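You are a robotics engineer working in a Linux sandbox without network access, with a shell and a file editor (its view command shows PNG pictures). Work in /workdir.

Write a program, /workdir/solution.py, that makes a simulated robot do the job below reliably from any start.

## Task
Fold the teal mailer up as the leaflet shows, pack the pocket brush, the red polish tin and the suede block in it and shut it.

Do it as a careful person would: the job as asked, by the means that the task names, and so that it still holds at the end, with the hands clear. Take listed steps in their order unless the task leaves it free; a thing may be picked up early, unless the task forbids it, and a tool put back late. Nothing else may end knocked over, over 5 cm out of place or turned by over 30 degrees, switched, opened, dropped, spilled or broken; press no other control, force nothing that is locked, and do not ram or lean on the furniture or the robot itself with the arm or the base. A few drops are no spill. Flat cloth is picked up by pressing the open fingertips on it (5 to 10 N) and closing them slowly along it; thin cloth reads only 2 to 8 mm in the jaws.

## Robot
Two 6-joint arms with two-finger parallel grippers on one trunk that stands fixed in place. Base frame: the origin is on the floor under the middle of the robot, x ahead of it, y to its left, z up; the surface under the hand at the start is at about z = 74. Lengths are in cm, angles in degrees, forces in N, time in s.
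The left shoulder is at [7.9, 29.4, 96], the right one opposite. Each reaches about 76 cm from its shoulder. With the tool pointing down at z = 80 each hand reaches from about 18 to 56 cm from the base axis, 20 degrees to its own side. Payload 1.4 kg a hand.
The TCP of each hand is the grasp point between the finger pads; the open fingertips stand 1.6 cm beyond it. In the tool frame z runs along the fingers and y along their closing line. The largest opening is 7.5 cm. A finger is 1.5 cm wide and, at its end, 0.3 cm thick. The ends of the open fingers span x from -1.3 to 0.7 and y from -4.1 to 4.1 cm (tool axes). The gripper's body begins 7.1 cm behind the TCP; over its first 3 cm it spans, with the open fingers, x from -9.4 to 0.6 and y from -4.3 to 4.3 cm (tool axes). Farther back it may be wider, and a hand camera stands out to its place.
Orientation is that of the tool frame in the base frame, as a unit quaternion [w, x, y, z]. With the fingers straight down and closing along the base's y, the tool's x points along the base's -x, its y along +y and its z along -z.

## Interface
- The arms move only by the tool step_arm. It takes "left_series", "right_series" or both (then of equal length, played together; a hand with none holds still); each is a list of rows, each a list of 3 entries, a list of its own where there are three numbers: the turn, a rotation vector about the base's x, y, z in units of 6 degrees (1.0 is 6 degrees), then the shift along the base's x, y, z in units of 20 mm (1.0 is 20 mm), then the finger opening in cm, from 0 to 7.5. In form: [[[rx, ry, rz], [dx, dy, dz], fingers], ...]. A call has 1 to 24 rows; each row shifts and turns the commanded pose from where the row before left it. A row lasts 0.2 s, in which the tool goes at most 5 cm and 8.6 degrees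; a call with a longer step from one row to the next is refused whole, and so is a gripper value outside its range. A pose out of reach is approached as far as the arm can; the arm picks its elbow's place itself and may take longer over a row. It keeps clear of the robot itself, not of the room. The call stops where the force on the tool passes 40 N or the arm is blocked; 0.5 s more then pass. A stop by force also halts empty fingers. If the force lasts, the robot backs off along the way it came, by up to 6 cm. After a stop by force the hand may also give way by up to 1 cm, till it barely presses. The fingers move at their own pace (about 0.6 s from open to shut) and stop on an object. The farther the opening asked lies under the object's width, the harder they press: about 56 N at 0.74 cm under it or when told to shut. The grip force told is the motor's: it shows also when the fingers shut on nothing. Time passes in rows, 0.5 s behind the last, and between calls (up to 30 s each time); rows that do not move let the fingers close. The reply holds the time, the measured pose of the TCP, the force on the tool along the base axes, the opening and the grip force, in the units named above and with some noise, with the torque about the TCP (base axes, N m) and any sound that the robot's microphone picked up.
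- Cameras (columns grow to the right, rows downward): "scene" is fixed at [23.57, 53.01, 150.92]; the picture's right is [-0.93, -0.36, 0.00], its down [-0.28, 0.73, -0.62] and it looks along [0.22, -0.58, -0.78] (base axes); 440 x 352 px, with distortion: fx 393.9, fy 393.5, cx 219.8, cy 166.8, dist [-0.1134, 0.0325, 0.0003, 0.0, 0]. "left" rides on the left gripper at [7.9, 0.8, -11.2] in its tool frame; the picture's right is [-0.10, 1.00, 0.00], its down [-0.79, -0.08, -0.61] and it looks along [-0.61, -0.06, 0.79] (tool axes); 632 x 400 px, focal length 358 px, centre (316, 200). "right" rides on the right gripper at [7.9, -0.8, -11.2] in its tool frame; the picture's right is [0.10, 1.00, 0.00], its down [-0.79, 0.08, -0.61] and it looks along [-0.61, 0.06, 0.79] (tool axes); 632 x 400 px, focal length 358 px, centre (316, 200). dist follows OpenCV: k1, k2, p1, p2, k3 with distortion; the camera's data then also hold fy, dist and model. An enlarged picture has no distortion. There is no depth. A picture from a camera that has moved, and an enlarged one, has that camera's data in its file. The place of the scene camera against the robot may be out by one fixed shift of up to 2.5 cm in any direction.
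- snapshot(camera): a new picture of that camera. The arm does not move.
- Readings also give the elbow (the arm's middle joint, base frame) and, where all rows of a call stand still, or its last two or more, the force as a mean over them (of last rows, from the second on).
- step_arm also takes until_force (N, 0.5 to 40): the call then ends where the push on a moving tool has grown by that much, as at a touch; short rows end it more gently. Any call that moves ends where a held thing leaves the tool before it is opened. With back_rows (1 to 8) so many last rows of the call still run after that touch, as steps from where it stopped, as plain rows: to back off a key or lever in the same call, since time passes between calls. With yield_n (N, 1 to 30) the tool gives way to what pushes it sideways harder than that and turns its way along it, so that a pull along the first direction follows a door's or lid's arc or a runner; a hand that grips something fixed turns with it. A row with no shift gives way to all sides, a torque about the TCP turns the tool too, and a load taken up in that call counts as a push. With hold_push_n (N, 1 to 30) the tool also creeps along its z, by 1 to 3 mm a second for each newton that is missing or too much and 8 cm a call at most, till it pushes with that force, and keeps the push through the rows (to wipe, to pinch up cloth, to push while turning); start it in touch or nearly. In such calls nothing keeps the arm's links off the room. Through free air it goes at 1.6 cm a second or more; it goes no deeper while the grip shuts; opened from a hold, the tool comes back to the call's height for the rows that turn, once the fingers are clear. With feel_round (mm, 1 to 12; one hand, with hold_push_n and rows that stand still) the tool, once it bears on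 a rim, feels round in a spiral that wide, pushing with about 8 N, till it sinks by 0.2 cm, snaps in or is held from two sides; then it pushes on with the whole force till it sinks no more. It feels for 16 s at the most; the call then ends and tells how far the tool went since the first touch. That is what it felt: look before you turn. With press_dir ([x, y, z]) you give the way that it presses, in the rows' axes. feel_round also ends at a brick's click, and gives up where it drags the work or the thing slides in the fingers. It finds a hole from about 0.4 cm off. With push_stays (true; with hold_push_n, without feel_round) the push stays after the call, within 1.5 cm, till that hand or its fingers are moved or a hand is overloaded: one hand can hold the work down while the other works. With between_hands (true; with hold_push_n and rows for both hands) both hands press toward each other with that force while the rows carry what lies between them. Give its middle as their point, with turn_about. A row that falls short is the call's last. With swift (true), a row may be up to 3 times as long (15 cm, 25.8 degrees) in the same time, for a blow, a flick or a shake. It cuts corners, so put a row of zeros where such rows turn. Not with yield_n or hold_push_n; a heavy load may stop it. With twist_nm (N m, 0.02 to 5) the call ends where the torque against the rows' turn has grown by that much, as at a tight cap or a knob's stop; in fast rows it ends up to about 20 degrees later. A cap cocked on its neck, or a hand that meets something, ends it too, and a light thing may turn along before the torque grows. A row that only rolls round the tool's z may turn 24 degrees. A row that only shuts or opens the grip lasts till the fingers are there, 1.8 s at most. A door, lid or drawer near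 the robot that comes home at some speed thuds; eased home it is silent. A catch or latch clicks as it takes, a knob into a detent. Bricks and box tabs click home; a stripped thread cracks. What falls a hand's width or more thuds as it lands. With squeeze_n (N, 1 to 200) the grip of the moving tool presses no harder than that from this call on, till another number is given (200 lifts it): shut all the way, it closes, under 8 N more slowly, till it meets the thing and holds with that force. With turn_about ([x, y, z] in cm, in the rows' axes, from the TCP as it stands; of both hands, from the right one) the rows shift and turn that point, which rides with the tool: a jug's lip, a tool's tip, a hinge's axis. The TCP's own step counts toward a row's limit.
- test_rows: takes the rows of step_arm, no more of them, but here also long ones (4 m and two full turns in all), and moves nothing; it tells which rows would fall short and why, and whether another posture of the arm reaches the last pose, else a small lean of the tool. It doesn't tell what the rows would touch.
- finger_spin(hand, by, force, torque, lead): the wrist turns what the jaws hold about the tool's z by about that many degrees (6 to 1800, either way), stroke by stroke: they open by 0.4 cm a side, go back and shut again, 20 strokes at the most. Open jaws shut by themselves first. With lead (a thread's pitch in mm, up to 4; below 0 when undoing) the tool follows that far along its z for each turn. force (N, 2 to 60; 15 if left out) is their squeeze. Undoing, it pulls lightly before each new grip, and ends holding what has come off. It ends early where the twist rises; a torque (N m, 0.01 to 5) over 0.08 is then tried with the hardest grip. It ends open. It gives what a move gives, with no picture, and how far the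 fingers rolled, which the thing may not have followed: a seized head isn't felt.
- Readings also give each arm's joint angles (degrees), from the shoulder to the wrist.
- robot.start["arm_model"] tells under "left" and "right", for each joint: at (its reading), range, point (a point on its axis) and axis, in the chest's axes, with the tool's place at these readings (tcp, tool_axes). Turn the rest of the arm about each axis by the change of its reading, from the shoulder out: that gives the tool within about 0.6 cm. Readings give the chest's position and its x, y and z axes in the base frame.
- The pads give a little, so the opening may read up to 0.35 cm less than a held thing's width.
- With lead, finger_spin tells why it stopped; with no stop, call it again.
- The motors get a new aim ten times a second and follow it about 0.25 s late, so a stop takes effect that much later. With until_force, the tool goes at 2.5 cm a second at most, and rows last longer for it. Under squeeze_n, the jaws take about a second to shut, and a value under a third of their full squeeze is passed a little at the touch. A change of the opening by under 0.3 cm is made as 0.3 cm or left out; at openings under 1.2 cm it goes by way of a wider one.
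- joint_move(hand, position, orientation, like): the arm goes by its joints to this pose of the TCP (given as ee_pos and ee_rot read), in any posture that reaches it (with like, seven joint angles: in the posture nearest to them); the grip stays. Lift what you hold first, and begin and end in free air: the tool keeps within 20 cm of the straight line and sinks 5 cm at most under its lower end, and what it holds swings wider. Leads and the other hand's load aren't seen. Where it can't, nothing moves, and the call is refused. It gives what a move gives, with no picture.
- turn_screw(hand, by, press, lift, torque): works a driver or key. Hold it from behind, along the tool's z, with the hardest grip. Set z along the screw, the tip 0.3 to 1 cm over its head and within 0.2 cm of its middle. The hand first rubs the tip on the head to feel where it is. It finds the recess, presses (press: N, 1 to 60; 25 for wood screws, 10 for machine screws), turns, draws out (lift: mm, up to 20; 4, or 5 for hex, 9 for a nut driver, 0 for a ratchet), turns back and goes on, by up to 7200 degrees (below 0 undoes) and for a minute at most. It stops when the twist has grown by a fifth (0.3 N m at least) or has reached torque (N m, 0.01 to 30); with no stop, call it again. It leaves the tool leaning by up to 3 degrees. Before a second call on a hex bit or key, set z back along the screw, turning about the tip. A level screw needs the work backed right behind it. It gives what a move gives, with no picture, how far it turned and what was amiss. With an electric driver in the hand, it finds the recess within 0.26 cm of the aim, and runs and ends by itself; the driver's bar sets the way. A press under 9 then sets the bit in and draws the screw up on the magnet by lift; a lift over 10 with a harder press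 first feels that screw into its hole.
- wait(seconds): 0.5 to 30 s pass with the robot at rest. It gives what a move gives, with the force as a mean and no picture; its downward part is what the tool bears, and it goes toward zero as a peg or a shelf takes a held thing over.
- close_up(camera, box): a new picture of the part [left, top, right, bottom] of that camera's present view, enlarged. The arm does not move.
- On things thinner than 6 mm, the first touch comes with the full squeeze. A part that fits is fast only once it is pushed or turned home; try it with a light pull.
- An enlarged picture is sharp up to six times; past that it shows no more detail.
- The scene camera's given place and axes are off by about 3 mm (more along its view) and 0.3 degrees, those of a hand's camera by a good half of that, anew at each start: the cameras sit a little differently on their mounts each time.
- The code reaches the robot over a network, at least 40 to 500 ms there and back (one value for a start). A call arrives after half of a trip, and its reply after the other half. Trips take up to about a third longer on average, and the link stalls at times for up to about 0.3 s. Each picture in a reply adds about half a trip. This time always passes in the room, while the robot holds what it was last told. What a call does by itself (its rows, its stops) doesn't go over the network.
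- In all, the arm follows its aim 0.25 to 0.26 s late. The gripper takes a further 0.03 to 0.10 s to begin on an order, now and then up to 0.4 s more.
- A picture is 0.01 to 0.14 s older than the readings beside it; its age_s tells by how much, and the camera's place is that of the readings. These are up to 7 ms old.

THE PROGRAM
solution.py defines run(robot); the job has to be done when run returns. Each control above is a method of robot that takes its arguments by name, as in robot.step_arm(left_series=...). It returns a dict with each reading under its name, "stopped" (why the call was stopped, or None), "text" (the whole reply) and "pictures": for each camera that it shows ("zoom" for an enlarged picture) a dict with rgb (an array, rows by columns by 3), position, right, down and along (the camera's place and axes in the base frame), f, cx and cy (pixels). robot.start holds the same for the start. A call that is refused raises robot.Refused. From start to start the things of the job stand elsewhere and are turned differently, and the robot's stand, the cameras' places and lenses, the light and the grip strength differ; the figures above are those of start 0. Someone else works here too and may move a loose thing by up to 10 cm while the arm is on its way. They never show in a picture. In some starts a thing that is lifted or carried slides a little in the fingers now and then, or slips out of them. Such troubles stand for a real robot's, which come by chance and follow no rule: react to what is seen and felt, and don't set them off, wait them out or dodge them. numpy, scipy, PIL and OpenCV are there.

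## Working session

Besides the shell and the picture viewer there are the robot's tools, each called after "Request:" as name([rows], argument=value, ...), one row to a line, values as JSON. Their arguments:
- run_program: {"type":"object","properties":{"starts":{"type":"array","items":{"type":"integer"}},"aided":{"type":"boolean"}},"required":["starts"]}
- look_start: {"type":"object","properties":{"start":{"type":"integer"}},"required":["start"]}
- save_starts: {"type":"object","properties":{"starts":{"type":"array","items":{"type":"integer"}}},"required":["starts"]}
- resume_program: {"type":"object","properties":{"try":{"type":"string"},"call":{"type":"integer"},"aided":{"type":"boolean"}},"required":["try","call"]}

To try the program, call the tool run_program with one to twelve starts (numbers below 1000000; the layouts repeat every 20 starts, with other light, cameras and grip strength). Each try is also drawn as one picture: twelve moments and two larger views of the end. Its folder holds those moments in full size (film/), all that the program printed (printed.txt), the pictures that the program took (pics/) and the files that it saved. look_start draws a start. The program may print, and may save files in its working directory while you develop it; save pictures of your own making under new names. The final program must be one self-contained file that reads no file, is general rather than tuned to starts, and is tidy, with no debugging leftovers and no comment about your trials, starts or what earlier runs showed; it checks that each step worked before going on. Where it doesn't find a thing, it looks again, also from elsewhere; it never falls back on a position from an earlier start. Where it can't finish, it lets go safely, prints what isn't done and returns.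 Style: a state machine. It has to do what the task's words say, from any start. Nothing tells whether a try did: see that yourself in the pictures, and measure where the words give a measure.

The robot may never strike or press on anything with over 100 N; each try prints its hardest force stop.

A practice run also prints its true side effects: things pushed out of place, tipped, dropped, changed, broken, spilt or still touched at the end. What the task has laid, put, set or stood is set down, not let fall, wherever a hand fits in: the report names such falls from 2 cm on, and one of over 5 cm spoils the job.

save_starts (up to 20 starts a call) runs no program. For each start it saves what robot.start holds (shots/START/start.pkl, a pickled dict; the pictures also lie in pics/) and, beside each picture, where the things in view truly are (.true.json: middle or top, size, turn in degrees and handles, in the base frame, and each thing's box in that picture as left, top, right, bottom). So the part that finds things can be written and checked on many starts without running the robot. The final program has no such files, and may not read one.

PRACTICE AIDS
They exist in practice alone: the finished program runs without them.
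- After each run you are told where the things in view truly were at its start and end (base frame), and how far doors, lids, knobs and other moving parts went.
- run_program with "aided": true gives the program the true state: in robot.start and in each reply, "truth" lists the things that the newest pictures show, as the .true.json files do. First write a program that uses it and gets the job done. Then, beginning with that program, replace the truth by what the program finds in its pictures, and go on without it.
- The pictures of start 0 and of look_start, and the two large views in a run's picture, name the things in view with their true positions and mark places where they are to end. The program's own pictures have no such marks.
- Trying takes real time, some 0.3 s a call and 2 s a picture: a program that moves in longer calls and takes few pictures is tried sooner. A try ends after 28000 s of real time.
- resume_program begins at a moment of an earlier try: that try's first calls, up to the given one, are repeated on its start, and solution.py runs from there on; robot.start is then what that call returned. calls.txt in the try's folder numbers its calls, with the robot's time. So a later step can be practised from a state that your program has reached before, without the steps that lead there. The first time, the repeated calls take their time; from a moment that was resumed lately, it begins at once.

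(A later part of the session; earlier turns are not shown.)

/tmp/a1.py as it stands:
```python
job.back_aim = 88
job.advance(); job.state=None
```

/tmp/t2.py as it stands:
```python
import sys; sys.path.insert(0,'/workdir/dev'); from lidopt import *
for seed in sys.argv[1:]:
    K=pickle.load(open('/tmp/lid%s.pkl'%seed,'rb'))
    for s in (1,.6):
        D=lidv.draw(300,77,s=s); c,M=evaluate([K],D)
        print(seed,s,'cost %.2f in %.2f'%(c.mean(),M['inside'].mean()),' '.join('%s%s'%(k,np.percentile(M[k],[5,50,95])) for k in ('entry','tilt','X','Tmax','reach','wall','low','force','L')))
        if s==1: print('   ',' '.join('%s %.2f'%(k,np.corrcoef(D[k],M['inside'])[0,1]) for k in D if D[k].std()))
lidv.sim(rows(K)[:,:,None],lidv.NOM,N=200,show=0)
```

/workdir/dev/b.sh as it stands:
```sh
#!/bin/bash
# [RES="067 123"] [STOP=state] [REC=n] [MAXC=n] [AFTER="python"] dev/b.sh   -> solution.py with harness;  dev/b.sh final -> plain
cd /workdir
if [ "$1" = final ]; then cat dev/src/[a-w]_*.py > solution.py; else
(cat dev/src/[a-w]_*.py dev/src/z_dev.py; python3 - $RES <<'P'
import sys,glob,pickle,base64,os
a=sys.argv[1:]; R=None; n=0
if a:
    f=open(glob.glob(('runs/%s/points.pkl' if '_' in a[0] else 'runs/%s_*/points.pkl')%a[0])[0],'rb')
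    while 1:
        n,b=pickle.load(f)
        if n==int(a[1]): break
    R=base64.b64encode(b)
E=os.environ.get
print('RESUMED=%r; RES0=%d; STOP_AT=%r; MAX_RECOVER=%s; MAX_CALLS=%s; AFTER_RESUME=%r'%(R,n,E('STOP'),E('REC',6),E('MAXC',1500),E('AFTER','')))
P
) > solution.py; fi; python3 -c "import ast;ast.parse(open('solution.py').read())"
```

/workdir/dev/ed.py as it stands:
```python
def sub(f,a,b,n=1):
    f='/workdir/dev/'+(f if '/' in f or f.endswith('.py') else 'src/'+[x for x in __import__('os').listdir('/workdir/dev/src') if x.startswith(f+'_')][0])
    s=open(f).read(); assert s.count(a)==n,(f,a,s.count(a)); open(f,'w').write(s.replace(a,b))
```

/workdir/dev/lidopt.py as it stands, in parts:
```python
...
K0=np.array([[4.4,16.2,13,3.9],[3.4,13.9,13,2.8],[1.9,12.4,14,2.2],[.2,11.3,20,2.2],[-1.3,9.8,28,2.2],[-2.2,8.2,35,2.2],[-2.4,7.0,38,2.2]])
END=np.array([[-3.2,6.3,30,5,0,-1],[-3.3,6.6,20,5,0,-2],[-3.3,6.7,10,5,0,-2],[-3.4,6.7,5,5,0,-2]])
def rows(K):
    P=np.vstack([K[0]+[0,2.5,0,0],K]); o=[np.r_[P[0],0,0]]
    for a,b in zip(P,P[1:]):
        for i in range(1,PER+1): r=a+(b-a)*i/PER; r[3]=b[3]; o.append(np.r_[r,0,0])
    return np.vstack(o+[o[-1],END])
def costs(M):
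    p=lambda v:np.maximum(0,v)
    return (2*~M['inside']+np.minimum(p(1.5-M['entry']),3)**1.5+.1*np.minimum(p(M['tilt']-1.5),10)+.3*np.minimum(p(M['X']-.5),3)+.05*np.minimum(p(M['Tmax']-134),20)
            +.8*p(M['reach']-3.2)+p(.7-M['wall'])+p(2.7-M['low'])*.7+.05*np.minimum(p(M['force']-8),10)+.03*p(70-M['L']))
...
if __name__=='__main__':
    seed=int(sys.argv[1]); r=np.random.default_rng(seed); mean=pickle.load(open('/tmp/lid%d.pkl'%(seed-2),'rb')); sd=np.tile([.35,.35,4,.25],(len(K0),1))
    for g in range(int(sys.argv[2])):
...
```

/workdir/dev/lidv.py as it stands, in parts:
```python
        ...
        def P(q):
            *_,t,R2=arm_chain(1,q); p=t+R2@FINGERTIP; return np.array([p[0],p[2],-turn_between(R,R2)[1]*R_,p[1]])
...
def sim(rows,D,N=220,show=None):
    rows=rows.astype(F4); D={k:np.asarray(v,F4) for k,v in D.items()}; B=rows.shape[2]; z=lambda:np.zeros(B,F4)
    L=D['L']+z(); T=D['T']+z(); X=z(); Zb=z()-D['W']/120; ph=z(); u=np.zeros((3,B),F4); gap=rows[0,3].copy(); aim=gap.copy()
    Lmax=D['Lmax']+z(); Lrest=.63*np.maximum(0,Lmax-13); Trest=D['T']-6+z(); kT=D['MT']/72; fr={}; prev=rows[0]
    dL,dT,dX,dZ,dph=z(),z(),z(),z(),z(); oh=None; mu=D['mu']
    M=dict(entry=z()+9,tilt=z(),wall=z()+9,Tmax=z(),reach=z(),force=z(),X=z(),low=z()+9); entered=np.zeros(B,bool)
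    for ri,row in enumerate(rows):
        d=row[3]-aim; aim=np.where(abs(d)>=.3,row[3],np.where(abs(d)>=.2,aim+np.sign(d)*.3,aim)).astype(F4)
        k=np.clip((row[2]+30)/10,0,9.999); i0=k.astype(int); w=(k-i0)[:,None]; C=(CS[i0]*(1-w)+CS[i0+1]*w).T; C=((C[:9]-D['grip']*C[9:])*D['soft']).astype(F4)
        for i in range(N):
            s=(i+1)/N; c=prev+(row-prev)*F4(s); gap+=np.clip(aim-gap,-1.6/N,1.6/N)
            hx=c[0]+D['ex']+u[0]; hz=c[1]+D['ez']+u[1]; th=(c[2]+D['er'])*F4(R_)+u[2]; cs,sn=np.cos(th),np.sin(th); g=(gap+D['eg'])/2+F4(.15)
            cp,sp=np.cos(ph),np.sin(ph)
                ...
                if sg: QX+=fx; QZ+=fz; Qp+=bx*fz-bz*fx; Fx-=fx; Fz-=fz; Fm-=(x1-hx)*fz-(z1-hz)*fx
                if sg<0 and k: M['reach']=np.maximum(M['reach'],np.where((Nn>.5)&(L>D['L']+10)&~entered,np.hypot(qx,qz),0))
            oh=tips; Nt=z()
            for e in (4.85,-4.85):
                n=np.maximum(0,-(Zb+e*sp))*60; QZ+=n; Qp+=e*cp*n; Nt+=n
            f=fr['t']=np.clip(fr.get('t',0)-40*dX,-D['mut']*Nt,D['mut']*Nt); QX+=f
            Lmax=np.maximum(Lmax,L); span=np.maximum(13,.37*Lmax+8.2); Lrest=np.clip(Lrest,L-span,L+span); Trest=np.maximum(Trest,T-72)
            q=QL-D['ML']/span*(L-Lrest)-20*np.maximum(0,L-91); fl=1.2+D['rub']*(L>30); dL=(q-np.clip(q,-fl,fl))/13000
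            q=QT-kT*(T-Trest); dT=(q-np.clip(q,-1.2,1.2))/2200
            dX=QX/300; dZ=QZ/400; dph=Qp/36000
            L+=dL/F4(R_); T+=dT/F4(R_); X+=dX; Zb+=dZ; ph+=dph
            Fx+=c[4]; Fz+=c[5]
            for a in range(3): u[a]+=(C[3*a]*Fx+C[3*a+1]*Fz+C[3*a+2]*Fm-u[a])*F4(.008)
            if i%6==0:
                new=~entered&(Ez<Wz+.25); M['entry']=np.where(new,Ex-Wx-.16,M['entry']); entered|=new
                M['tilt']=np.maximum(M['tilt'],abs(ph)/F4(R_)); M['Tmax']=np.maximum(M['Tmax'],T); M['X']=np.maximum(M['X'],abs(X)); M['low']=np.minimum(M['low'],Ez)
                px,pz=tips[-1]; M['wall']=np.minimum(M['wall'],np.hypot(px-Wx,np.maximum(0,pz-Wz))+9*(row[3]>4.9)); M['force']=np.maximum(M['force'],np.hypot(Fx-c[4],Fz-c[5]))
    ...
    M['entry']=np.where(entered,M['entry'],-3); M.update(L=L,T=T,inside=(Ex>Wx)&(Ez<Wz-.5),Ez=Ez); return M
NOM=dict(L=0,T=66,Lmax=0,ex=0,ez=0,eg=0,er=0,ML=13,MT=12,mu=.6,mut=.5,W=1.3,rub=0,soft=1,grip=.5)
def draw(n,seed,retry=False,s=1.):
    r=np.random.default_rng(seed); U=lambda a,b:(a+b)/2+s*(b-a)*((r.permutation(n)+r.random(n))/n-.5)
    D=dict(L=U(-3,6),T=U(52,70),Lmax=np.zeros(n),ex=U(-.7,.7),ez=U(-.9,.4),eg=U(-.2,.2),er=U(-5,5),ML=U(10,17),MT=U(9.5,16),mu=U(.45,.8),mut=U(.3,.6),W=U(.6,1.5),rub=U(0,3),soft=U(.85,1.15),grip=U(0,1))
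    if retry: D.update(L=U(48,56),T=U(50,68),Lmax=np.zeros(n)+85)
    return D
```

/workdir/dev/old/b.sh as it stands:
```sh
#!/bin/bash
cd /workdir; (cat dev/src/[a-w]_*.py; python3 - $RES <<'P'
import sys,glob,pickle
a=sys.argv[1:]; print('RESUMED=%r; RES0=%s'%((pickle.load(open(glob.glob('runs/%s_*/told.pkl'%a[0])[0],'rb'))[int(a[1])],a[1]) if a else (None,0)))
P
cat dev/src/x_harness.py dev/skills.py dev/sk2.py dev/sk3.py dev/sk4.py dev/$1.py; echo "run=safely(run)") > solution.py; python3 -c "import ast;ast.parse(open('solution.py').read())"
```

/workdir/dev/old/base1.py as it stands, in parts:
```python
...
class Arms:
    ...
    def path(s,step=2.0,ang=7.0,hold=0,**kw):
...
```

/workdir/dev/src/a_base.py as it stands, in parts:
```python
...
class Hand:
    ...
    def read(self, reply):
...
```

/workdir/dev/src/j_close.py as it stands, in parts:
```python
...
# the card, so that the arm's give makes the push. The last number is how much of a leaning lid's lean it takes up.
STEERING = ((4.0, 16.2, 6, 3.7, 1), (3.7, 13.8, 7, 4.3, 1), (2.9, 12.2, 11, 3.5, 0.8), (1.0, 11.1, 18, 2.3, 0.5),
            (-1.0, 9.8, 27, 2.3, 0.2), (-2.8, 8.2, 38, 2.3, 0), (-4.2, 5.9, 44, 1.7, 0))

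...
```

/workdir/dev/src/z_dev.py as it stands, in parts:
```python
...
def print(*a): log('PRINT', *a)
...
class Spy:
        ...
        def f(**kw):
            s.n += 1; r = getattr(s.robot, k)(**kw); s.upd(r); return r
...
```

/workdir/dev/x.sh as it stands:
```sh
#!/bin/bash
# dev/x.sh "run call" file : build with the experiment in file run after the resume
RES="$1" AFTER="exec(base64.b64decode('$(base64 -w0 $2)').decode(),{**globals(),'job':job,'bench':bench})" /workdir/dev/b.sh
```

```bash
cd /workdir; cat runs/098_*/trace.txt | cut -c1-150
```

```text
556   shut:16/home |r e[-0.1 0 -0.1] F[0 0 2] g7.5 | M[43.1 -0.4 0.1 -2 0 ] LO=90 LT=92 LI=88 LFE=89 LW=88 RO=90 RT=91 RI=88 RFE=89 RBE=89 RW=94 brush
557   steer_tuck:8/fly |l e[0.1 -0.3 0 ] F[2 -2 -7] g3.7 | B=90 T=67 LBE=89
558   steer_tuck:9 |l e[-0.1 -0.2 -0.4] F[2 -2 -5] g3.7 | 
559  eye sag [0.1 0.2 0.4] seen [0 0.1 0.5] L=1(-0) d [0 0.5]
560   steer_tuck:11 |l e[0.3 0.2 0 ] F[1 -1 -3] g3.7 | 
561   steer_tuck:12 |l e[0 0.1 0.3] F[0 0 -0] g4.3 | F=90 L=2 T=100
562   steer_tuck:12 |l e[0.3 0.1 0.8] F[1 -1 -3] g3.5 | L=5 T=127
563   steer_tuck:12 |l e[0.8 0.1 1.4] F[1 -1 -3] g2.3 | L=12 T=138
564   steer_tuck:12 |l e[1 0 1.3] F[-1 -1 -0] g2.3 | B=92 L=29 T=141
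565   steer_tuck:12 |l e[1 0.1 1.1] F[-2 0 1] g2.3 | L=50 T=139
566   steer_tuck:12 |l e[0.9 0 0.9] F[-3 0 1] g1.6 | M[42.4 -0.4 0.1 0 0 ] L=75 T=150 brush[43.1 4.2 75.2 181 0 ] tin[44 -0.5 75.1 219 0 ] block[42.8 
567   press_lid:8 |l e[-0.1 0 -0.3] F[0 0 -1] g5.0 | T=102
568   press_lid:11 |l e[0.3 0.2 -0.4] F[-1 0 -0] g5.0 | 
569   press_lid:12 |l e[0.4 -0.1 0.1] F[-1 -1 -6] g5.0 | L=91 T=88
570   press_lid:13 |l e[0.4 -0.1 -0.1] F[-1 -1 -10] g5.0 | 
571   press_lid:15 |l e[-0.1 0.3 -0.4] F[0 0 5] g5.0 | 
572   shut:20/check |l e[0.2 0.2 0.1] F[0 0 -0] g7.5 | 
574   shut:20/check |l e[0 0.1 -0.2] F[0 0 1] g7.5 | 
575  saw shut:20/check [42.3 0.2 360.7] d[-0.2 0.6 0.7] L=83(91) T=115(88) m120/0.94 0.4s
575 DONE t=1067 {'X': 42, 'Y': 0, 'H': 0, 'F': 89, 'B': 91, 'L': 91, 'T': 88, 'LO': 90, 'LT': 92, 'LI': 88, 'LFE': 89, 'LBE': 89, 'LW': 89, 'RT': 91}
```

```bash
cd /workdir; cat > /tmp/e.py <<'E'
exec(open('/workdir/dev/ed.py').read())
sub('j','''(2.9, 12.1, 11, 3.5, 0.8), (1.0, 10.9, 18, 2.3, 0.5),
            (-1.0, 9.5, 27, 2.3, 0.2), (-2.8, 7.8, 38, 2.3, 0), (-4.2, 5.6, 44, 1.7, 0))''','''(2.9, 12.2, 11, 3.5, 0.8), (1.0, 11.1, 18, 2.3, 0.5),
            (-1.0, 9.8, 27, 2.3, 0.2), (-2.8, 8.2, 38, 2.3, 0), (-4.2, 5.9, 44, 1.7, 0))''')
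E
python3 /tmp/e.py; dev/x.sh "092_start42 502" /tmp/a1.py
```

```text
(no output)
```

Request:
resume_program(try="097_start42", call=502, aided=true)

```text
start 42: the program ran to its end; ended at 1054 s after 20 calls; force stops 0; side effects: none; picture: runs/099_start42/film.png
truly, at the start (base frame, cm): teal mailer middle [27.7, 1.3, 74.1], turned -120.0 degrees; pocket brush middle [59.6, 28.2, 75.0], turned -168.0 degrees; teal mailer inside top [28.0, 1.1, 74.2], turned -120.0 degrees; red polish tin middle [56.0, -24.0, 74.9], turned 126.0 degrees; suede block middle [38.0, -26.0, 74.9], turned -173.0 degrees; teal mailer right back ear middle [29.0, -11.0, 74.1], turned to 0.0 degrees (shut 90.0, open 0.0); teal mailer left outer wall middle [33.0, 10.5, 74.1], turned to -0.0 degrees (shut 90.0, open 0.0); teal mailer left wall top middle [34.4, 13.0, 74.1], turned to -0.0 degrees (shut 90.0, open 0.0); teal mailer right lid wing middle [36.0, -14.1, 74.1], turned to 0.0 degrees (shut 90.0, open 0.0); teal mailer left front ear middle [26.3, 13.5, 74.1], turned to -0.0 degrees (shut 90.0, open 0.0); teal mailer left inner wall middle [35.8, 15.4, 74.1], turned to -0.0 degrees (shut 90.0, open 0.0); teal mailer left back ear middle [38.9, 6.2, 74.1], turned to 0.0 degrees (shut 90.0, open 0.0); teal mailer right outer wall middle [22.3, -8.0, 74.1], turned to -0.0 degrees (shut 90.0, open 0.0); teal mailer right wall top middle [20.9, -10.5, 74.1], turned to -0.0 degrees (shut 90.0, open 0.0); teal mailer back wall middle [34.1, -2.5, 74.1], turned to -0.0 degrees (shut 90.0, open 0.0); teal mailer right inner wall middle [19.5, -12.8, 74.1], turned to -0.0 degrees (shut 90.0, open 0.0)
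truly, at the end (base frame, cm): teal mailer middle [51.9, -1.2, 74.1], turned -98.0 degrees; pocket brush middle [51.9, 3.8, 75.2], turned -101.0 degrees; teal mailer inside top [52.3, -1.2, 74.2], turned -98.0 degrees; red polish tin middle [51.2, -0.5, 75.1], turned 137.0 degrees; suede block middle [50.7, -5.6, 75.1], turned -98.0 degrees; teal mailer tuck flap middle [48.9, -0.8, 86.4], turned to 68.3 degrees (shut 90.0, open 0.0); teal mailer left lid wing middle [53.3, 5.9, 82.1], turned to 89.4 degrees (shut 90.0, open 0.0); teal mailer left wall top middle [53.0, 6.6, 79.3], turned to 93.2 degrees (shut 90.0, open 0.0); teal mailer lid middle [53.9, -1.5, 83.1], turned to 35.5 degrees (shut 90.0, open 0.0); teal mailer left outer wall middle [53.0, 6.8, 76.7], turned to 89.5 degrees (shut 90.0, open 0.0); teal mailer left inner wall middle [53.0, 6.3, 76.7], turned to 86.0 degrees (shut 90.0, open 0.0); teal mailer front wall middle [47.0, -0.5, 76.7], turned to 89.5 degrees (shut 90.0, open 0.0); teal mailer right lid wing middle [51.3, -8.1, 82.1], turned to 99.3 degrees (shut 90.0, open 0.0); teal mailer back wall middle [56.7, -1.9, 76.7], turned to 90.4 degrees (shut 90.0, open 0.0); teal mailer right wall top middle [50.7, -9.0, 79.3], turned to 89.9 degrees (shut 90.0, open 0.0); teal mailer right inner wall middle [50.8, -8.7, 76.8], turned to 89.3 degrees (shut 90.0, open 0.0)
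truly, parts that move: teal mailer right back ear turns from 90 (shut) to 0 (open) degrees: 0 at the start, 0 to 0 on the way, 0 at the end; teal mailer left outer wall turns from 90 (shut) to 0 (open) degrees: -0 at the start, -0 to 89.5 on the way, 89.5 at the end; teal mailer left wall top turns from 90 (shut) to 0 (open) degrees: -0 at the start, -0 to 93.2 on the way, 93.2 at the end; teal mailer right lid wing turns from 90 (shut) to 0 (open) degrees: 0 at the start, 0 to 99.3 on the way, 99.3 at the end; teal mailer left front ear turns from 90 (shut) to 0 (open) degrees: -0 at the start, -0 to -0 on the way, -0 at the end; teal mailer left inner wall turns from 90 (shut) to 0 (open) degrees: -0 at the start, -0 to 86 on the way, 86 at the end; teal mailer left back ear turns from 90 (shut) to 0 (open) degrees: 0 at the start, 0 to 0 on the way, 0 at the end; teal mailer right outer wall turns from 90 (shut) to 0 (open) degrees: -0 at the start, -0 to 89.5 on the way, 89.5 at the end
```

```bash
cd /workdir; cat runs/099_*/trace.txt | cut -c1-130; dev/x.sh "092_start48 518" /tmp/a1.py
```

```text
503   shut:16/home |r e[-0.1 -0.1 0.1] F[0 0 -1] g7.5 | M[45.4 0 0.1 -2 0 ] F=90 B=90 T=53 LO=90 LT=93 LI=86 LW=89 RO=90 RT=90 RW=
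504   steer_tuck:8/fly |l e[-0.6 0.4 -0.5] F[-4 2 12] g3.7 | 
505   steer_tuck:9 |l e[0.2 0 0 ] F[-3 2 7] g3.7 | 
506  eye sag [-0.2 0 0 ] seen [0.5 -0.1 1 ] L=3(0) d [0.2 -0.6]
507   steer_tuck:11 |l e[0.1 0.1 0.2] F[-3 2 7] g3.7 | T=56 RI=89
508   steer_tuck:12 |l e[0 0.1 0.1] F[-1 1 2] g4.3 | L=3 T=106
509   steer_tuck:12 |l e[0.2 0.1 1.3] F[1 -1 -3] g3.5 | L=4 T=115
510   steer_tuck:12 |l e[0.5 0 1.8] F[2 -2 -5] g2.3 | M[46.1 -0.1 0.1 -2 0 ] L=20 brush[46.3 4.8 75.2 -6 0 ] tin[46.1 0.5 75.1 232
511   steer_tuck:12 |l e[0.3 -0.2 0.4] F[-2 1 2] g2.3 | M[47.2 -0.5 0.1 -4 0 ] L=49 T=110 RFE=89 brush[47.2 4.4 75.2 -6 0 ] tin[47
512   steer_tuck:12 |l e[0.4 -0.2 0.2] F[-4 2 4] g2.3 | L=65 T=86
513   steer_tuck:12 |l e[0.3 0 0.1] F[-3 1 2] g1.7 | L=81 T=68
514   press_lid:8 |l e[-0.7 0.4 -1 ] F[-1 1 3] g5.0 | M[50 -0.9 0.1 -11 0 ] L=73 T=70 brush[50.4 4.1 75.2 -13 0 ] tin[49.6 -0.2 75
515   press_lid:11 |l e[-0.4 0.4 -0.9] F[0 0 2] g5.0 | L=70
516   press_lid:12 |l e[-0.5 0.4 -0.8] F[0 0 0] g5.0 | L=74 T=77
517   press_lid:13 |l e[-1 0.8 -2.4] F[0 0 -2] g5.0 | T=79
518   press_lid:15 |l e[-0.2 0 -0.6] F[0 1 4] g5.0 | M[50.6 -1.2 0.1 -8 0 ] L=36 T=68 brush[50.8 3.8 75.2 -10 0 ] tin[50.2 -0.5 75
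519   shut:20/check |l e[0.1 -0.1 -0.2] F[0 0 -0] g7.5 | M[51.9 -1.2 0.1 -8 0 ] brush[51.9 3.8 75.2 -11 0 ] tin[51.2 -0.5 75.1 227
521   shut:20/check |l e[0 0.1 -0.4] F[-1 0 3] g7.5 | 
522  saw shut:20/check [52.2 -1.6 350.8] d[0.3 -0.4 -1.2] L=34(36) T=69(68) RW=91(99) m96/0.89 0.8s
522 DONE t=1054 {'X': 52, 'Y': -1, 'H': -8, 'F': 90, 'B': 90, 'L': 36, 'T': 68, 'LO': 90, 'LT': 93, 'LI': 86, 'LW': 89, 'RT': 90, 
```

Request:
resume_program(try="092_start48", call=518, aided=true)

```text
start 48: the program ran to its end; ended at 1038 s after 20 calls; force stops 0; side effects: none; picture: runs/100_start48/film.png
truly, at the start (base frame, cm): teal mailer middle [38.0, 3.8, 74.1], turned -63.0 degrees; pocket brush middle [60.8, 28.7, 75.0], turned 73.0 degrees; teal mailer inside top [38.3, 4.0, 74.2], turned -63.0 degrees; red polish tin middle [55.6, -10.6, 74.9], turned 11.0 degrees; suede block middle [63.1, 9.1, 75.0], turned 17.0 degrees; teal mailer right front ear middle [35.9, -8.3, 74.1], turned to 0.0 degrees (shut 90.0, open 0.0); teal mailer front wall middle [31.3, 0.5, 74.1], turned to 0.0 degrees (shut 90.0, open 0.0); teal mailer right outer wall middle [42.8, -5.8, 74.1], turned to 0.0 degrees (shut 90.0, open 0.0); teal mailer right wall top middle [44.0, -8.3, 74.1], turned to -0.0 degrees (shut 90.0, open 0.0); teal mailer right inner wall middle [45.3, -10.8, 74.1], turned to -0.0 degrees (shut 90.0, open 0.0); teal mailer left inner wall middle [30.6, 18.4, 74.1], turned to -0.0 degrees (shut 90.0, open 0.0); teal mailer left wall top middle [31.9, 15.9, 74.1], turned to -0.0 degrees (shut 90.0, open 0.0); teal mailer left outer wall middle [33.2, 13.4, 74.1], turned to -0.0 degrees (shut 90.0, open 0.0); teal mailer left front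 ear middle [27.0, 9.4, 74.1], turned to -0.0 degrees (shut 90.0, open 0.0); teal mailer right back ear middle [48.9, -1.8, 74.1], turned to 0.0 degrees (shut 90.0, open 0.0); teal mailer left back ear middle [40.0, 15.9, 74.1], turned to 0.0 degrees (shut 90.0, open 0.0)
truly, at the end (base frame, cm): teal mailer left wall top middle [43.2, 7.2, 79.3], turned to 93.6 degrees (shut 90.0, open 0.0); teal mailer left lid wing middle [43.2, 6.6, 77.2], turned to 89.4 degrees (shut 90.0, open 0.0); teal mailer left outer wall middle [43.2, 7.4, 76.7], turned to 89.5 degrees (shut 90.0, open 0.0); teal mailer lid middle [43.3, -0.7, 79.2], turned to 90.7 degrees (shut 90.0, open 0.0); teal mailer tuck flap middle [38.6, -0.7, 76.7], turned to 88.8 degrees (shut 90.0, open 0.0); teal mailer front wall middle [38.4, -0.7, 76.7], turned to 89.4 degrees (shut 90.0, open 0.0); teal mailer back wall middle [48.1, -0.6, 76.7], turned to 91.1 degrees (shut 90.0, open 0.0); teal mailer right wall top middle [43.4, -8.5, 79.3], turned to 94.5 degrees (shut 90.0, open 0.0); teal mailer right lid wing middle [43.3, -7.7, 77.3], turned to 97.3 degrees (shut 90.0, open 0.0); teal mailer right inner wall middle [43.4, -8.2, 76.7], turned to 84.7 degrees (shut 90.0, open 0.0); teal mailer right outer wall middle [43.4, -8.8, 76.7], turned to 89.5 degrees (shut 90.0, open 0.0); leaflet middle [79.5, 9.1, 87.3], turned -90.0 degrees
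truly, parts that move: teal mailer right front ear turns from 90 (shut) to 0 (open) degrees: 0 at the start, 0 to 167 on the way, 89.4 at the end; teal mailer front wall turns from 90 (shut) to 0 (open) degrees: 0 at the start, 0 to 90.7 on the way, 89.4 at the end; teal mailer right outer wall turns from 90 (shut) to 0 (open) degrees: 0 at the start, 0 to 90.5 on the way, 89.5 at the end; teal mailer right wall top turns from 90 (shut) to 0 (open) degrees: -0 at the start, -0 to 103.6 on the way, 94.5 at the end; teal mailer right inner wall turns from 90 (shut) to 0 (open) degrees: -0 at the start, -0 to 108.2 on the way, 84.7 at the end; teal mailer left inner wall turns from 90 (shut) to 0 (open) degrees: -0 at the start, -0.1 to 106.3 on the way, 85.6 at the end; teal mailer left wall top turns from 90 (shut) to 0 (open) degrees: -0 at the start, -0.1 to 103.2 on the way, 93.6 at the end; teal mailer left outer wall turns from 90 (shut) to 0 (open) degrees: -0 at the start, -0 to 90.5 on the way, 89.5 at the end
```

```bash
cd /workdir; cat runs/100_*/trace.txt | cut -c1-130; sed -n '/^def tracked/,/^def [a-su-z]/p' dev/src/d_sight.py
```

```text
519   shut:16/home |r e[0.1 0 0 ] F[0 0 -2] g7.5 | M[44.4 -0.2 0.1 -1 0 ] LO=90 LT=94 LI=86 LFE=89 LW=90 RO=90 RT=94 RI=85 RFE=89 
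520   steer_tuck:8/fly |l e[-0.3 -0.1 -0.3] F[-5 4 15] g3.7 | B=90 T=68 LBE=89
521   steer_tuck:9 |l e[-0.3 -0.1 -1 ] F[-1 1 5] g3.7 | 
522  eye sag [0.3 0.1 1 ] seen [0 0 0.5] L=0(-1) d [-0.2 -0.2]
523   steer_tuck:11 |l e[0 0.2 -0.2] F[0 0 1] g3.7 | 
524   steer_tuck:12 |l e[0 0 0] F[2 -1 -3] g4.3 | T=96
525   steer_tuck:12 |l e[0.2 0 0.5] F[1 -1 -2] g3.5 | F=90 L=5 T=125
526   steer_tuck:12 |l e[0.7 -0.1 0.6] F[0 0 -1] g2.3 | L=13 T=140
527   steer_tuck:12 |l e[1 -0.2 0.9] F[0 -1 -1] g2.3 | L=29
528   steer_tuck:12 |l e[1 -0.2 0.9] F[-5 1 3] g2.3 | L=50 T=136
529   steer_tuck:12 |l e[0.7 -0.3 0.8] F[-3 1 1] g1.5 | M[43.5 -0.3 0.1 0 0 ] L=74 T=150 brush[44.2 4.2 75.2 181 0 ] tin[44.5 0.1 
530   press_lid:8 |l e[-0.1 -0.2 -0.4] F[0 1 -1] g5.1 | M[43.3 -0.7 0.1 0 0 ] T=102 brush[43.3 4.4 75.2 176 0 ] tin[44.5 -0.3 75.1
531   press_lid:11 |l e[0.3 -0.1 -0.6] F[-1 1 1] g5.1 | 
532   press_lid:12 |l e[0.4 -0.3 0 ] F[-1 0 -5] g5.1 | L=91 T=88
533   press_lid:13 |l e[0.3 -0.3 -0.1] F[-1 -1 -10] g5.1 | 
534   press_lid:15 |l e[0 0.1 -0.2] F[-1 1 4] g5.1 | 
535   shut:20/check |l e[-0.1 0 -0.1] F[0 0 1] g7.5 | 
537   shut:20/check |l e[-0.1 0 -0.2] F[-1 0 2] g7.5 | 
538  saw shut:20/check [43.1 -0.7 0.4] d[-0.2 0 0.4] L=89(91) T=111(89) LT=90(94) RT=90(94) m117/0.89 0.5s
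538 DONE t=1038 {'X': 43, 'Y': -1, 'H': 0, 'F': 89, 'B': 91, 'L': 91, 'T': 89, 'LO': 90, 'LT': 94, 'LI': 86, 'LFE': 89, 'LBE': 89,
def tracked(pictures, mailer, ranges, loose):
    """The mailer fitted to the pictures.

    The creases in ranges may stand anywhere within theirs; the loose ones may be a little off.
    """
    spreads = {'x': 1.0, 'y': 1.0, 'heading': 3.0, **dict.fromkeys(loose, 2.5), **dict.fromkeys(ranges, 5.0)}
    mailer, _ = refined(pictures, mailer, spreads, (20, 12, 7))
    for _ in range(2 if ranges else 0):
        for name, (low, high) in ranges.items():
            options = [mailer] + [mailer.but({name: angle}) for angle in np.arange(low, high + 1, 5.0)]
            mailer = max(options, key=lambda option: sum(agreement(picture, option) for picture in pictures))
        mailer, _ = refined(pictures, mailer, spreads, (10, 6))
    return refined(pictures, mailer, spreads, (4, 3))[0]
```

```bash
cd /workdir; python3 - <<'E'
s=open('dev/lidv.py').read()
if "M['hist']" not in s:
    s=s.replace("        prev=row\n","        prev=row; M.setdefault('hist',[]).append(np.array([L,T,X,u[0],u[1]]))\n")
    open('dev/lidv.py','w').write(s)
E
cat > /tmp/t4.py <<'E'
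import sys; sys.path.insert(0,'/workdir/dev'); from lidopt import *
K1=np.array([(4.0,16.2,6,3.7),(3.7,13.8,7,4.3),(2.9,12.1,11,3.5),(1.0,10.9,18,2.3),(-1.0,9.5,27,2.3),(-2.8,7.8,38,2.3),(-4.2,5.6,44,1.7)])
K2=K1.copy(); K2[:,1]=[16.2,13.8,12.2,11.1,9.8,8.2,5.9]; sh=np.array([1,1,.8,.5,.2,0,0])
cases={'42':(K2,(.3,1.0),53,[(0,56,0),(3,106,0),(4,115,0),(20,115,.7),(49,110,1.8),(65,86,1.8),(81,68,1.8)],[(.1,.2),(0,.1),(.2,1.3),(.5,1.8),(.3,.4),(.4,.2),(.3,.1)]),
'48':(K2,(.3,1.5),68,[(-1,68,0),(-1,96,0),(5,125,0),(13,140,0),(29,140,0),(50,136,0),(74,150,-.9)],[(0,-.2),(0,0),(.2,.5),(.7,.6),(1,.9),(1,.9),(.7,.8)]),
'46':(K1,(.1,.9),67,[(0,67,0),(2,100,0),(5,127,0),(12,138,0),(29,141,0),(50,139,0),(75,150,-.7)],[(.3,0),(0,.3),(.3,.8),(.8,1.4),(1,1.3),(1,1.1),(.9,.9)])}
B=dict(ex=(-1.2,1.2),ez=(-2,.5),eg=(-.5,.5),er=(-6,6),ML=(7,20),MT=(6,22),mu=(.3,1.1),mut=(.15,.7),W=(.5,1.6),rub=(0,4),soft=(.6,1.2),grip=(0,1))
for name in sys.argv[1:]:
    K,s,T0,obs,e=cases[name]; K=K.copy(); K[:,:2]+=sh[:,None]*s; R=rows(K)[:22]; r=np.random.default_rng(0); n=500
    lo,hi=np.array(list(B.values())).T; m=np.full(len(B),.5); C=np.eye(len(B))*.08
    for g in range(14):
        U=np.clip(r.multivariate_normal(m,C,n),0,1); P=lo+U*(hi-lo); D={**lidv.NOM,**dict(zip(B,P.T)),'T':T0}
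        H=np.array(lidv.sim(np.repeat(R[:,:,None],n,2),D,N=200)['hist'])[3::3]
        c=np.nan_to_num((np.log1p(((H-np.c_[obs,e][:,:,None])/np.array([3,5,.3,.4,.6])[:,None])**2)).sum((0,1)),nan=999); i=np.argsort(c)[:50]
        m=U[i].mean(0); C=.5*C+.6*np.cov(U[i].T)
    print(name,c[i[0]],' '.join('%s %.2f(%.2f)'%(k,P[i,j].mean(),P[i,j].std()) for j,k in enumerate(B))); print(np.c_[H[:,:,i[0]],obs,e])
E
(python3 /tmp/t4.py 42 > /tmp/o1 &  python3 /tmp/t4.py 48 46 > /tmp/o2; wait); cat /tmp/o1 /tmp/o2
```

```text
42 8.896302168915208 ex 0.11(0.11) ez -0.54(0.09) eg 0.22(0.16) er 4.98(1.02) ML 8.07(0.94) MT 18.84(1.64) mu 0.91(0.11) mut 0.23(0.01) W 1.09(0.28) rub 0.81(0.64) soft 0.66(0.04) grip 0.70(0.19)
[[  0.7  56.4   0.    0.1   0.3   0.   56.    0.    0.1   0.2]
 [  2.6  91.5   0.   -0.    0.9   3.  106.    0.    0.    0.1]
 [  7.2 115.2   0.1   0.1   1.2   4.  115.    0.    0.2   1.3]
 [ 19.  118.7   0.5   0.4   1.6  20.  115.    0.7   0.5   1.8]
 [ 48.5 100.7   1.9   0.1   0.6  49.  110.    1.8   0.3   0.4]
 [ 64.8  91.6   1.8   0.3   0.4  65.   86.    1.8   0.4   0.2]
 [ 81.9  66.7   1.7   0.4   0.6  81.   68.    1.8   0.3   0.1]]
48 4.973586821494502 ex 0.57(0.04) ez -0.88(0.06) eg 0.15(0.06) er -4.71(1.21) ML 8.56(0.72) MT 6.09(0.11) mu 0.53(0.03) mut 0.26(0.03) W 0.90(0.30) rub 0.36(0.32) soft 0.61(0.01) grip 0.96(0.06)
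[[  0.   68.    0.    0.    0.   -1.   68.    0.    0.   -0.2]
 [  0.4  92.7   0.    0.    0.4  -1.   96.    0.    0.    0. ]
 [  3.8 126.6   0.    0.2   0.6   5.  125.    0.    0.2   0.5]
 [ 12.2 139.3  -0.    0.5   0.7  13.  140.    0.    0.7   0.6]
 [ 29.6 141.   -0.    1.    1.1  29.  140.    0.    1.    0.9]
 [ 51.2 137.4  -0.1   1.    1.2  50.  136.    0.    1.    0.9]
 [ 75.2 144.4  -0.6   1.    1.3  74.  150.   -0.9   0.7   0.8]]
46 4.040106851756675 ex 0.56(0.04) ez -0.57(0.05) eg -0.01(0.05) er -5.90(0.20) ML 8.87(0.90) MT 6.33(0.38) mu 0.60(0.04) mut 0.26(0.03) W 0.94(0.30) rub 0.31(0.28) soft 0.64(0.03) grip 0.77(0.15)
[[  0.   67.    0.    0.    0.    0.   67.    0.    0.3   0. ]
 [  0.5  96.8   0.    0.    0.4   2.  100.    0.    0.    0.3]
 [  4.3 127.9   0.    0.2   0.6   5.  127.    0.    0.3   0.8]
 [ 12.9 140.5   0.    0.7   0.9  12.  138.    0.    0.8   1.4]
 [ 30.  142.1   0.    1.1   1.3  29.  141.    0.    1.    1.3]
 [ 51.7 138.6  -0.    1.1   1.3  50.  139.    0.    1.    1.1]
 [ 74.6 146.7  -0.6   1.1   1.4  75.  150.   -0.7   0.9   0.9]]
```

```bash
cd /workdir; sed -n '31,200p' runs/096_start42/trace.txt | grep -E "RW=|T=1|steer|spread|saw" | cut -c1-170 | head -40; grep -E "RW=|T=[0-9]" runs/092_start42/trace.txt | grep -E "wing|tuck" | sed 's/brush.*//' | cut -c1-150 | head -40
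```

```text
540  saw recover:10/check [54.8 2.3 371.5] d[0.4 -0.3 -0.5] L=-7(-2) T=54(67) RT=90(96) RI=90(83) m116/0.80 0.2s
547  saw advance:5/check [44.1 -0.5 360.8] d[0.2 -0.5 -0.2] L=-9(-5) T=54(68) LW=86(79) RT=90(96) RI=90(83) m50/0.91 0.0s
552  saw set_wings:6/check [44.1 -0.2 360.6] d[0.2 -0.2 -0.4] T=60(68) RW=99(99) m102/0.89 0.2s
553   spread_wing:5/fly |l e[0.1 0 -0.3] F[0 0 2] g7.5 | 
554   spread_wing:5/fly |r e[-0.3 -0.1 -0.1] F[1 0 1] g0.0 | 
555   spread_wing:6 |r e[-0.4 -0.1 -0.2] F[3 0 -2] g0.0 | 
556   spread_wing:7 |r e[-0.2 0 -0.1] F[-2 0 2] g0.0 | RW=97
557   spread_wing:8 |r e[-0.1 0.2 0 ] F[-1 0 1] g0.0 | 
562  saw set_wings:6/check [44.1 -0.3 360.4] d[0.2 -0.3 -0.6] RW=97(97) m116/0.93 0.2s
567  saw set_wings:6/check [44.1 -0.6 360.5] d[0.2 -0.6 -0.5] LW=78(79) RT=90(96) RI=90(83) m129/0.94 0.2s
572  saw hold_wall:5/look [43.9 -0.3 360.6] d[0.1 -0.5 -0.4] RT=90(96) RI=90(85) m43/0.98 0.0s
587  saw set_wings:6/check [44.4 -0.5 361.4] d[0.3 -0.6 0.4] L=-6(-3) LW=102(102) RT=90(95) RI=90(84) m135/0.97 0.5s
588   spread_wing:5/fly |r e[0 0 0.2] F[0 0 -3] g7.5 | 
589   spread_wing:5/fly |l e[-0.2 0 -0.8] F[-1 0 1] g0.0 | 
590   spread_wing:6 |l e[-0.3 0 -0.7] F[2 0 -2] g0.0 | 
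591   spread_wing:7 |l e[0 0 -0.5] F[-3 1 2] g0.0 | 
592   spread_wing:8 |l e[-0.2 0 -0.5] F[-3 1 2] g0.0 | 
597  saw set_wings:6/check [44.4 -0.5 361.3] d[0.3 -0.6 0.3] LW=101(102) RT=90(95) RI=90(84) m128/0.92 0.2s
598   spread_wing:5/fly |r e[-0.2 0 0.1] F[0 0 -0] g7.5 | 
599   spread_wing:5/fly |l e[-0.1 0.2 -0.7] F[-2 0 3] g0.0 | 
600   spread_wing:6 |l e[-0.2 0.3 -0.6] F[0 0 -0] g0.0 | 
601   spread_wing:7 |l e[-0.1 0 -0.6] F[-2 1 2] g0.0 | LW=96
602   spread_wing:8 |l e[0 0 -0.5] F[-3 1 3] g0.0 | 
607  saw set_wings:6/check [44.4 -0.5 361.3] d[0.3 -0.6 0.3] LW=96(96) RT=90(95) RI=90(84) m128/0.95 0.2s
612  saw set_wings:6/check [44.4 -0.2 361 ] d[0.3 -0.3 0 ] RW=97(97) m120/0.93 0.2s
613   steer_tuck:6/fly |l e[-0.2 0.3 -0.3] F[-7 5 19] g3.7 | 
614   steer_tuck:7 |l e[-0.3 0.2 -0.7] F[-2 1 6] g3.7 | T=86 block[43.5 -4.6 75.1 1 0 ]
615   steer_tuck:8 |l e[0.9 -0.3 0.9] F[-3 1 -0] g1.8 | M[43.1 -0.1 0.1 2 0 ] L=74 T=151 brush[42.8 5 75.2 -4 0 ] tin[42 0.3 75.1 236 0 ] block[42.5 -4.9 75.1 2 0 ]
620   press_lid:15 |l e[-0.3 0.1 -0.9] F[0 2 6] g5.0 | L=70 T=103
624  saw shut:20/check [43.2 -0.5 362.2] d[0.1 -0.3 -0.8] L=69(70) T=112(103) LW=90(99) RW=90(97) m114/0.94 0.5s
629   press_lid:15 |l e[-0.2 -0.1 -0.6] F[0 2 6] g5.0 | L=74 T=101
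633  saw shut:20/check [43.3 -0.5 362.6] d[0.2 -0.3 -0.4] L=73(74) T=99(101) LW=90(102) RW=90(97) m102/0.90 0.4s
638   press_lid:15 |l e[-0.1 -0.1 -0.7] F[0 2 7] g5.0 | L=75 T=101 LW=102 brush[42.9 4.3 75.2 -2 0 ]
642  saw shut:20/check [43.3 -0.5 362.6] d[0.2 -0.3 -0.4] L=74(75) T=114(101) LW=90(102) RW=90(97) m108/0.94 0.5s
653   lift_off:1/back_off |r e[-0.2 0 -0.2] F[-1 -2 1] g0.0 | RW=98
658  saw shut:10/check [43.3 -0.3 362.4] d[0.2 -0.2 -0.6] L=73(74) T=100(101) LW=91(102) RW=92(98) m90/0.96 0.5s
661   press_down:6 |r e[-0.3 0 0 ] F[0 1 -10] g0.0 | M[43 0.1 0.1 3 0 ] RT=97 RW=102
674  saw shut:10/check [43.3 -0.1 362.4] d[0.3 -0.2 -0.6] L=72(74) T=100(101) LW=92(102) RW=92(102) m90/0.96 0.5s
677   press_down:6 |r e[-0.2 0 0 ] F[0 1 -10] g0.0 | RW=105
685   lift_off:1/back_off |r e[-0.2 -0.1 -0.3] F[-1 -2 1] g0.0 | RW=103
425   pinch_wing:18 |r e[-0.4 0.4 -0.1] F[1 1 -0] g3.3 | RW=106
426   pinch_wing:19 |r e[-0.1 0 -0.1] F[1 2 -0] g3.3 | RW=133
427   pinch_wing:22 |r e[-0.2 -0.1 -0.1] F[-1 -1 0] g0.6 | RW=172
445   fold_tuck:6/sweep |l e[-0.1 0.2 -0.7] F[-2 0 0] g0.0 | T=6
446   fold_tuck:6/sweep |l e[-0.6 0.2 -0.8] F[-3 1 -0] g0.0 | L=2 T=16 
447   fold_tuck:6/sweep |l e[0.3 0.2 -0.5] F[-3 0 -1] g0.0 | T=18
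448   fold_tuck:6/sweep |l e[1 0.2 0 ] F[-3 0 -3] g0.0 | T=21
449   fold_tuck:6/sweep |l e[1.6 0.2 0.6] F[-4 1 -4] g0.0 | T=24
453   fold_tuck:6/sweep |l e[2.3 0.3 0.3] F[-4 1 -6] g0.0 | T=26
455   fold_tuck:6/sweep |l e[3.4 0.7 0.3] F[-2 1 -6] g0.0 | T=32
456   fold_tuck:7 |l e[-0.1 0.2 -0.4] F[-1 1 2] g0.0 | M[44.8 -0.2 0.1 0 0 ] L=-0 T=14 
464   fold_tuck:6/sweep |l e[-0.2 -0.1 -0.6] F[-3 0 -1] g0.0 | T=23
465   fold_tuck:6/sweep |l e[0.5 0 -0.4] F[-3 1 -1] g0.0 | T=27
466   fold_tuck:6/sweep |l e[1.1 0 0.1] F[-3 0 -3] g0.0 | L=2 T=32
467   fold_tuck:6/sweep |l e[0.9 0 0.1] F[-4 1 -3] g0.0 | T=34
468   fold_tuck:6/sweep |l e[0.9 0.1 0.2] F[-3 0 -5] g0.0 | T=62
469   fold_tuck:6/sweep |l e[-0.5 0.4 -0.8] F[0 0 -3] g0.0 | T=104
470   fold_tuck:6/sweep |l e[-0.4 0.6 -1.4] F[1 -1 -3] g0.0 | T=125
471   fold_tuck:6/sweep |l e[-0.4 0.6 -1 ] F[1 0 -0] g0.0 | T=129
472   fold_tuck:7 |l e[0.1 0 -0.4] F[-2 2 3] g0.0 | M[45.2 0 0.1 -4 0 ] L=-2 T=53 
487  saw set_wings:6/check [45.6 -0.3 357.2] d[0.2 -0.3 -0.8] RW=103(104) m108/0.96 0.2s
491   spread_wing:7 |r e[-0.1 -0.1 -0.2] F[-2 0 1] g0.0 | RW=99
497  saw set_wings:6/check [45.6 -0.3 357.3] d[0.2 -0.3 -0.7] RW=98(99) m110/0.95 0.2s
534  saw set_wings:6/check [56.1 -1.4 343.7] d[0.5 -0.6 -0.3] RW=107(99) m96/0.88 0.2s
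538   spread_wing:7 |r e[-0.1 -0.1 0 ] F[-1 0 0] g0.0 | RW=92
543  saw set_wings:6/check [56.1 -1.5 343.8] d[0.4 -0.6 -0.2] RW=107(92) m90/0.89 0.2s
546   spread_wing:7 |r e[0 -0.2 0.2] F[-1 0 -0] g0.0 | RW=88 block[53 -5.1 75.1 -16 0 ]
551  saw set_wings:6/check [56.1 -1.5 343.9] d[0.4 -0.6 -1.1] RW=104(88) m86/0.85 0.2s
559  saw set_wings:6/check [56 -1.7 344.2] d[0.4 -0.6 -0.8] RW=104(88) m86/0.85 0.7s
567  saw set_wings:6/check [55.9 -2.3 344.4] d[0.4 -0.5 -0.6] RW=102(88) m88/0.85 0.2s
573  saw set_wings:6/check [56 -2.5 344.1] d[0.5 -0.7 -0.9] T=62(68) LW=70(89) RW=101(88) m92/0.87 0.2s
```

```bash
cd /workdir; python3 - <<'E'
s=open('dev/lidv.py').read()
s=s.replace("q=QT-kT*(T-Trest);","q=QT-kT*(T-Trest)-3*np.maximum(0,T-D['Tlim']);")
s=s.replace("NOM=dict(L=0,T=66,Lmax=0,ex=0,ez=0,eg=0,er=0,ML=13,MT=12,mu=.6,mut=.5,W=1.3,rub=0,soft=1,grip=.5)","NOM=dict(L=0,T=66,Lmax=0,ex=.4,ez=-.8,eg=0.1,er=-3,ML=8.5,MT=6.3,mu=.57,mut=.26,W=1,rub=0.3,soft=.63,grip=.8,Tlim=170)")
a=s.index("    D=dict(L=U(-3,6)"); b=s.index("    if retry")
s=s[:a]+"    D=dict(L=U(-4,5),T=U(52,70),Lmax=np.zeros(n),ex=U(-.3,1.1),ez=U(-1.6,0),eg=U(-.1,.3),er=U(-8,4),ML=U(7,11.5),MT=U(5,9),mu=U(.4,.8),mut=U(.2,.4),W=U(.7,1.4),rub=U(0,2),soft=U(.55,.8),grip=U(.4,1),Tlim=np.where(U(0,1)<.25,U(113,122),170))\n"+s[b:]
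open('dev/lidv.py','w').write(s)
s=open('dev/lidopt.py').read()
s=s.replace(".05*np.minimum(p(M['Tmax']-134),20)",".03*np.minimum(p(M['Tmax']-138),20)")
s=s.replace("END=np.array([[-3.2,6.3,30,5,0,-1],[-3.3,6.6,20,5,0,-2],[-3.3,6.7,10,5,0,-2],[-3.4,6.7,5,5,0,-2]])","END=np.array([[-3.6,6.7,30,5,0,-1],[-3.5,6.9,20,5,0,-2],[-3.4,7.0,10,5,0,-2],[-3.4,7.0,5,5,0,-2]])")
open('dev/lidopt.py','w').write(s)
import numpy as np,pickle
K=np.array([(3.8,17.2,6,3.7),(3.4,14.9,7,4.3),(2.6,13.2,11,3.5),(.8,12,18,2.3),(-1.2,10.5,27,2.3),(-3,8.7,38,2.3),(-4.2,6.4,44,1.9)])
for n in (19,20): pickle.dump(K,open('/tmp/lid%d.pkl'%n,'wb'))
E
(OMP_NUM_THREADS=1 timeout 550 python3 dev/lidopt.py 21 45 > /tmp/o1 & OMP_NUM_THREADS=1 timeout 550 python3 dev/lidopt.py 22 45 > /tmp/o2; wait); tail -9 /tmp/o1; tail -9 /tmp/o2; python3 /tmp/t2.py 20 21 22 | awk 'NR<10 || NR%3==1'
```

```text
43 0.57 0.57 in 0.96
44 0.49 0.49 in 1.00
[[ 4.3 17.5  4.2  3.6]
 [ 3.7 15.7  4.2  4.1]
 [ 2.3 14.1  5.4  3.5]
 [ 0.4 12.5  8.5  2.2]
 [-1.2 10.6 16.2  2.5]
 [-2.6  9.2 29.2  2.3]
 [-4.   7.4 42.2  1.8]]
43 0.53 0.49 in 0.96
44 0.57 0.53 in 0.96
[[ 4.4 17.3  5.   3.2]
 [ 3.3 15.4  4.5  4.1]
 [ 2.2 13.9  4.7  3.3]
 [ 0.7 12.3  8.   2.1]
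 [-0.8 11.  14.9  2.3]
 [-2.4  9.6 27.   2.5]
 [-4.   7.5 40.8  1.8]]
20 1 cost 0.77 in 1.00 entry[0.7 1.9 3.1] tilt[0.3 0.5 1. ] X[0.  0.2 1. ] Tmax[118.3 129.7 142.4] reach[2.7 3.1 3.9] wall[0.4 1.3 2. ] low[0.9 2.3 3.6] force[3.6 4.6 9.4] L[71.4 79.5 88.1]
    L 0.08 T -0.08 ex 0.10 ez -0.08 eg 0.05 er -0.03 ML -0.01 MT -0.05 mu 0.08 mut 0.03 W -0.09 rub -0.08 soft -0.04 grip -0.02 Tlim 0.09
20 0.6 cost 0.41 in 1.00 entry[1.2 2.2 2.8] tilt[0.3 0.4 0.6] X[0.  0.2 0.6] Tmax[121.9 132.4 139. ] reach[2.8 3.2 3.6] wall[0.7 1.4 1.7] low[1.6 2.4 3.1] force[3.8 4.3 7.6] L[74.3 79.  84.1]
21 1 cost 0.45 in 0.99 entry[1.2 2.1 3.2] tilt[0.3 0.4 1. ] X[0.1 0.4 0.9] Tmax[117.4 128.9 144. ] reach[2.6 3.  3.5] wall[1.5 2.3 2.9] low[1.1 2.7 4. ] force[3.7 4.6 6.8] L[68.7 76.8 86.8]
    L 0.01 T 0.06 ex -0.12 ez -0.17 eg -0.12 er -0.11 ML -0.06 MT 0.06 mu 0.05 mut -0.07 W -0.04 rub -0.12 soft 0.00 grip -0.02 Tlim -0.07
21 0.6 cost 0.20 in 1.00 entry[1.6 2.4 3. ] tilt[0.3 0.3 0.5] X[0.2 0.4 0.7] Tmax[122.4 132.4 139.9] reach[2.7 3.  3.3] wall[2.  2.4 2.7] low[1.8 2.8 3.6] force[4.  4.4 5.6] L[71.4 76.7 82.4]
22 1 cost 0.47 in 0.99 entry[1.  2.1 3.2] tilt[0.3 0.4 1.1] X[0.1 0.4 1. ] Tmax[116.3 128.2 143.7] reach[2.5 2.9 3.5] wall[1.5 2.4 3. ] low[1.1 2.8 4.1] force[3.9 4.9 8.2] L[68.6 76.5 86.6]
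    L 0.01 T 0.06 ex -0.12 ez -0.17 eg -0.12 er -0.11 ML -0.06 MT 0.06 mu 0.05 mut -0.07 W -0.04 rub -0.12 soft 0.00 grip -0.02 Tlim -0.07
22 0.6 cost 0.18 in 1.00 entry[1.5 2.3 3. ] tilt[0.3 0.3 0.6] X[0.2 0.5 0.7] Tmax[121.4 132.  139.7] reach[2.6 2.9 3.3] wall[2.1 2.5 2.8] low[1.9 2.8 3.6] force[4.2 4.7 6.2] L[71.2 76.4 82. ]
0 L0 T66 X0.0 tilt0 pose[4.8 19.0] e[0.0 0.0] F[0.0 0.0] g3.2
3 L0 T66 X0.0 tilt0 pose[4.8 16.5] e[0.0 0.0] F[0.0 0.0] g3.2
6 L3 T86 X0.0 tilt-0 pose[3.9 15.0] e[0.1 0.3] F[0.1 -1.9] g4.1
9 L8 T108 X0.0 tilt-0 pose[2.8 13.6] e[0.2 0.5] F[0.0 -2.7] g3.3
12 L17 T126 X0.0 tilt-0 pose[1.6 12.4] e[0.5 0.9] F[0.1 -4.2] g2.1
15 L32 T128 X0.0 tilt-0 pose[0.0 11.1] e[0.4 0.9] F[0.7 -4.1] g2.1
18 L47 T124 X-0.0 tilt0 pose[-1.4 9.6] e[0.6 0.8] F[-0.7 -2.0] g2.5
21 L64 T135 X-0.6 tilt0 pose[-2.8 7.7] e[0.8 1.0] F[-1.2 -2.2] g1.8
24 L71 T102 X-0.6 tilt-0 pose[-3.0 6.3] e[0.1 0.2] F[0.4 -2.4] g5.0
```

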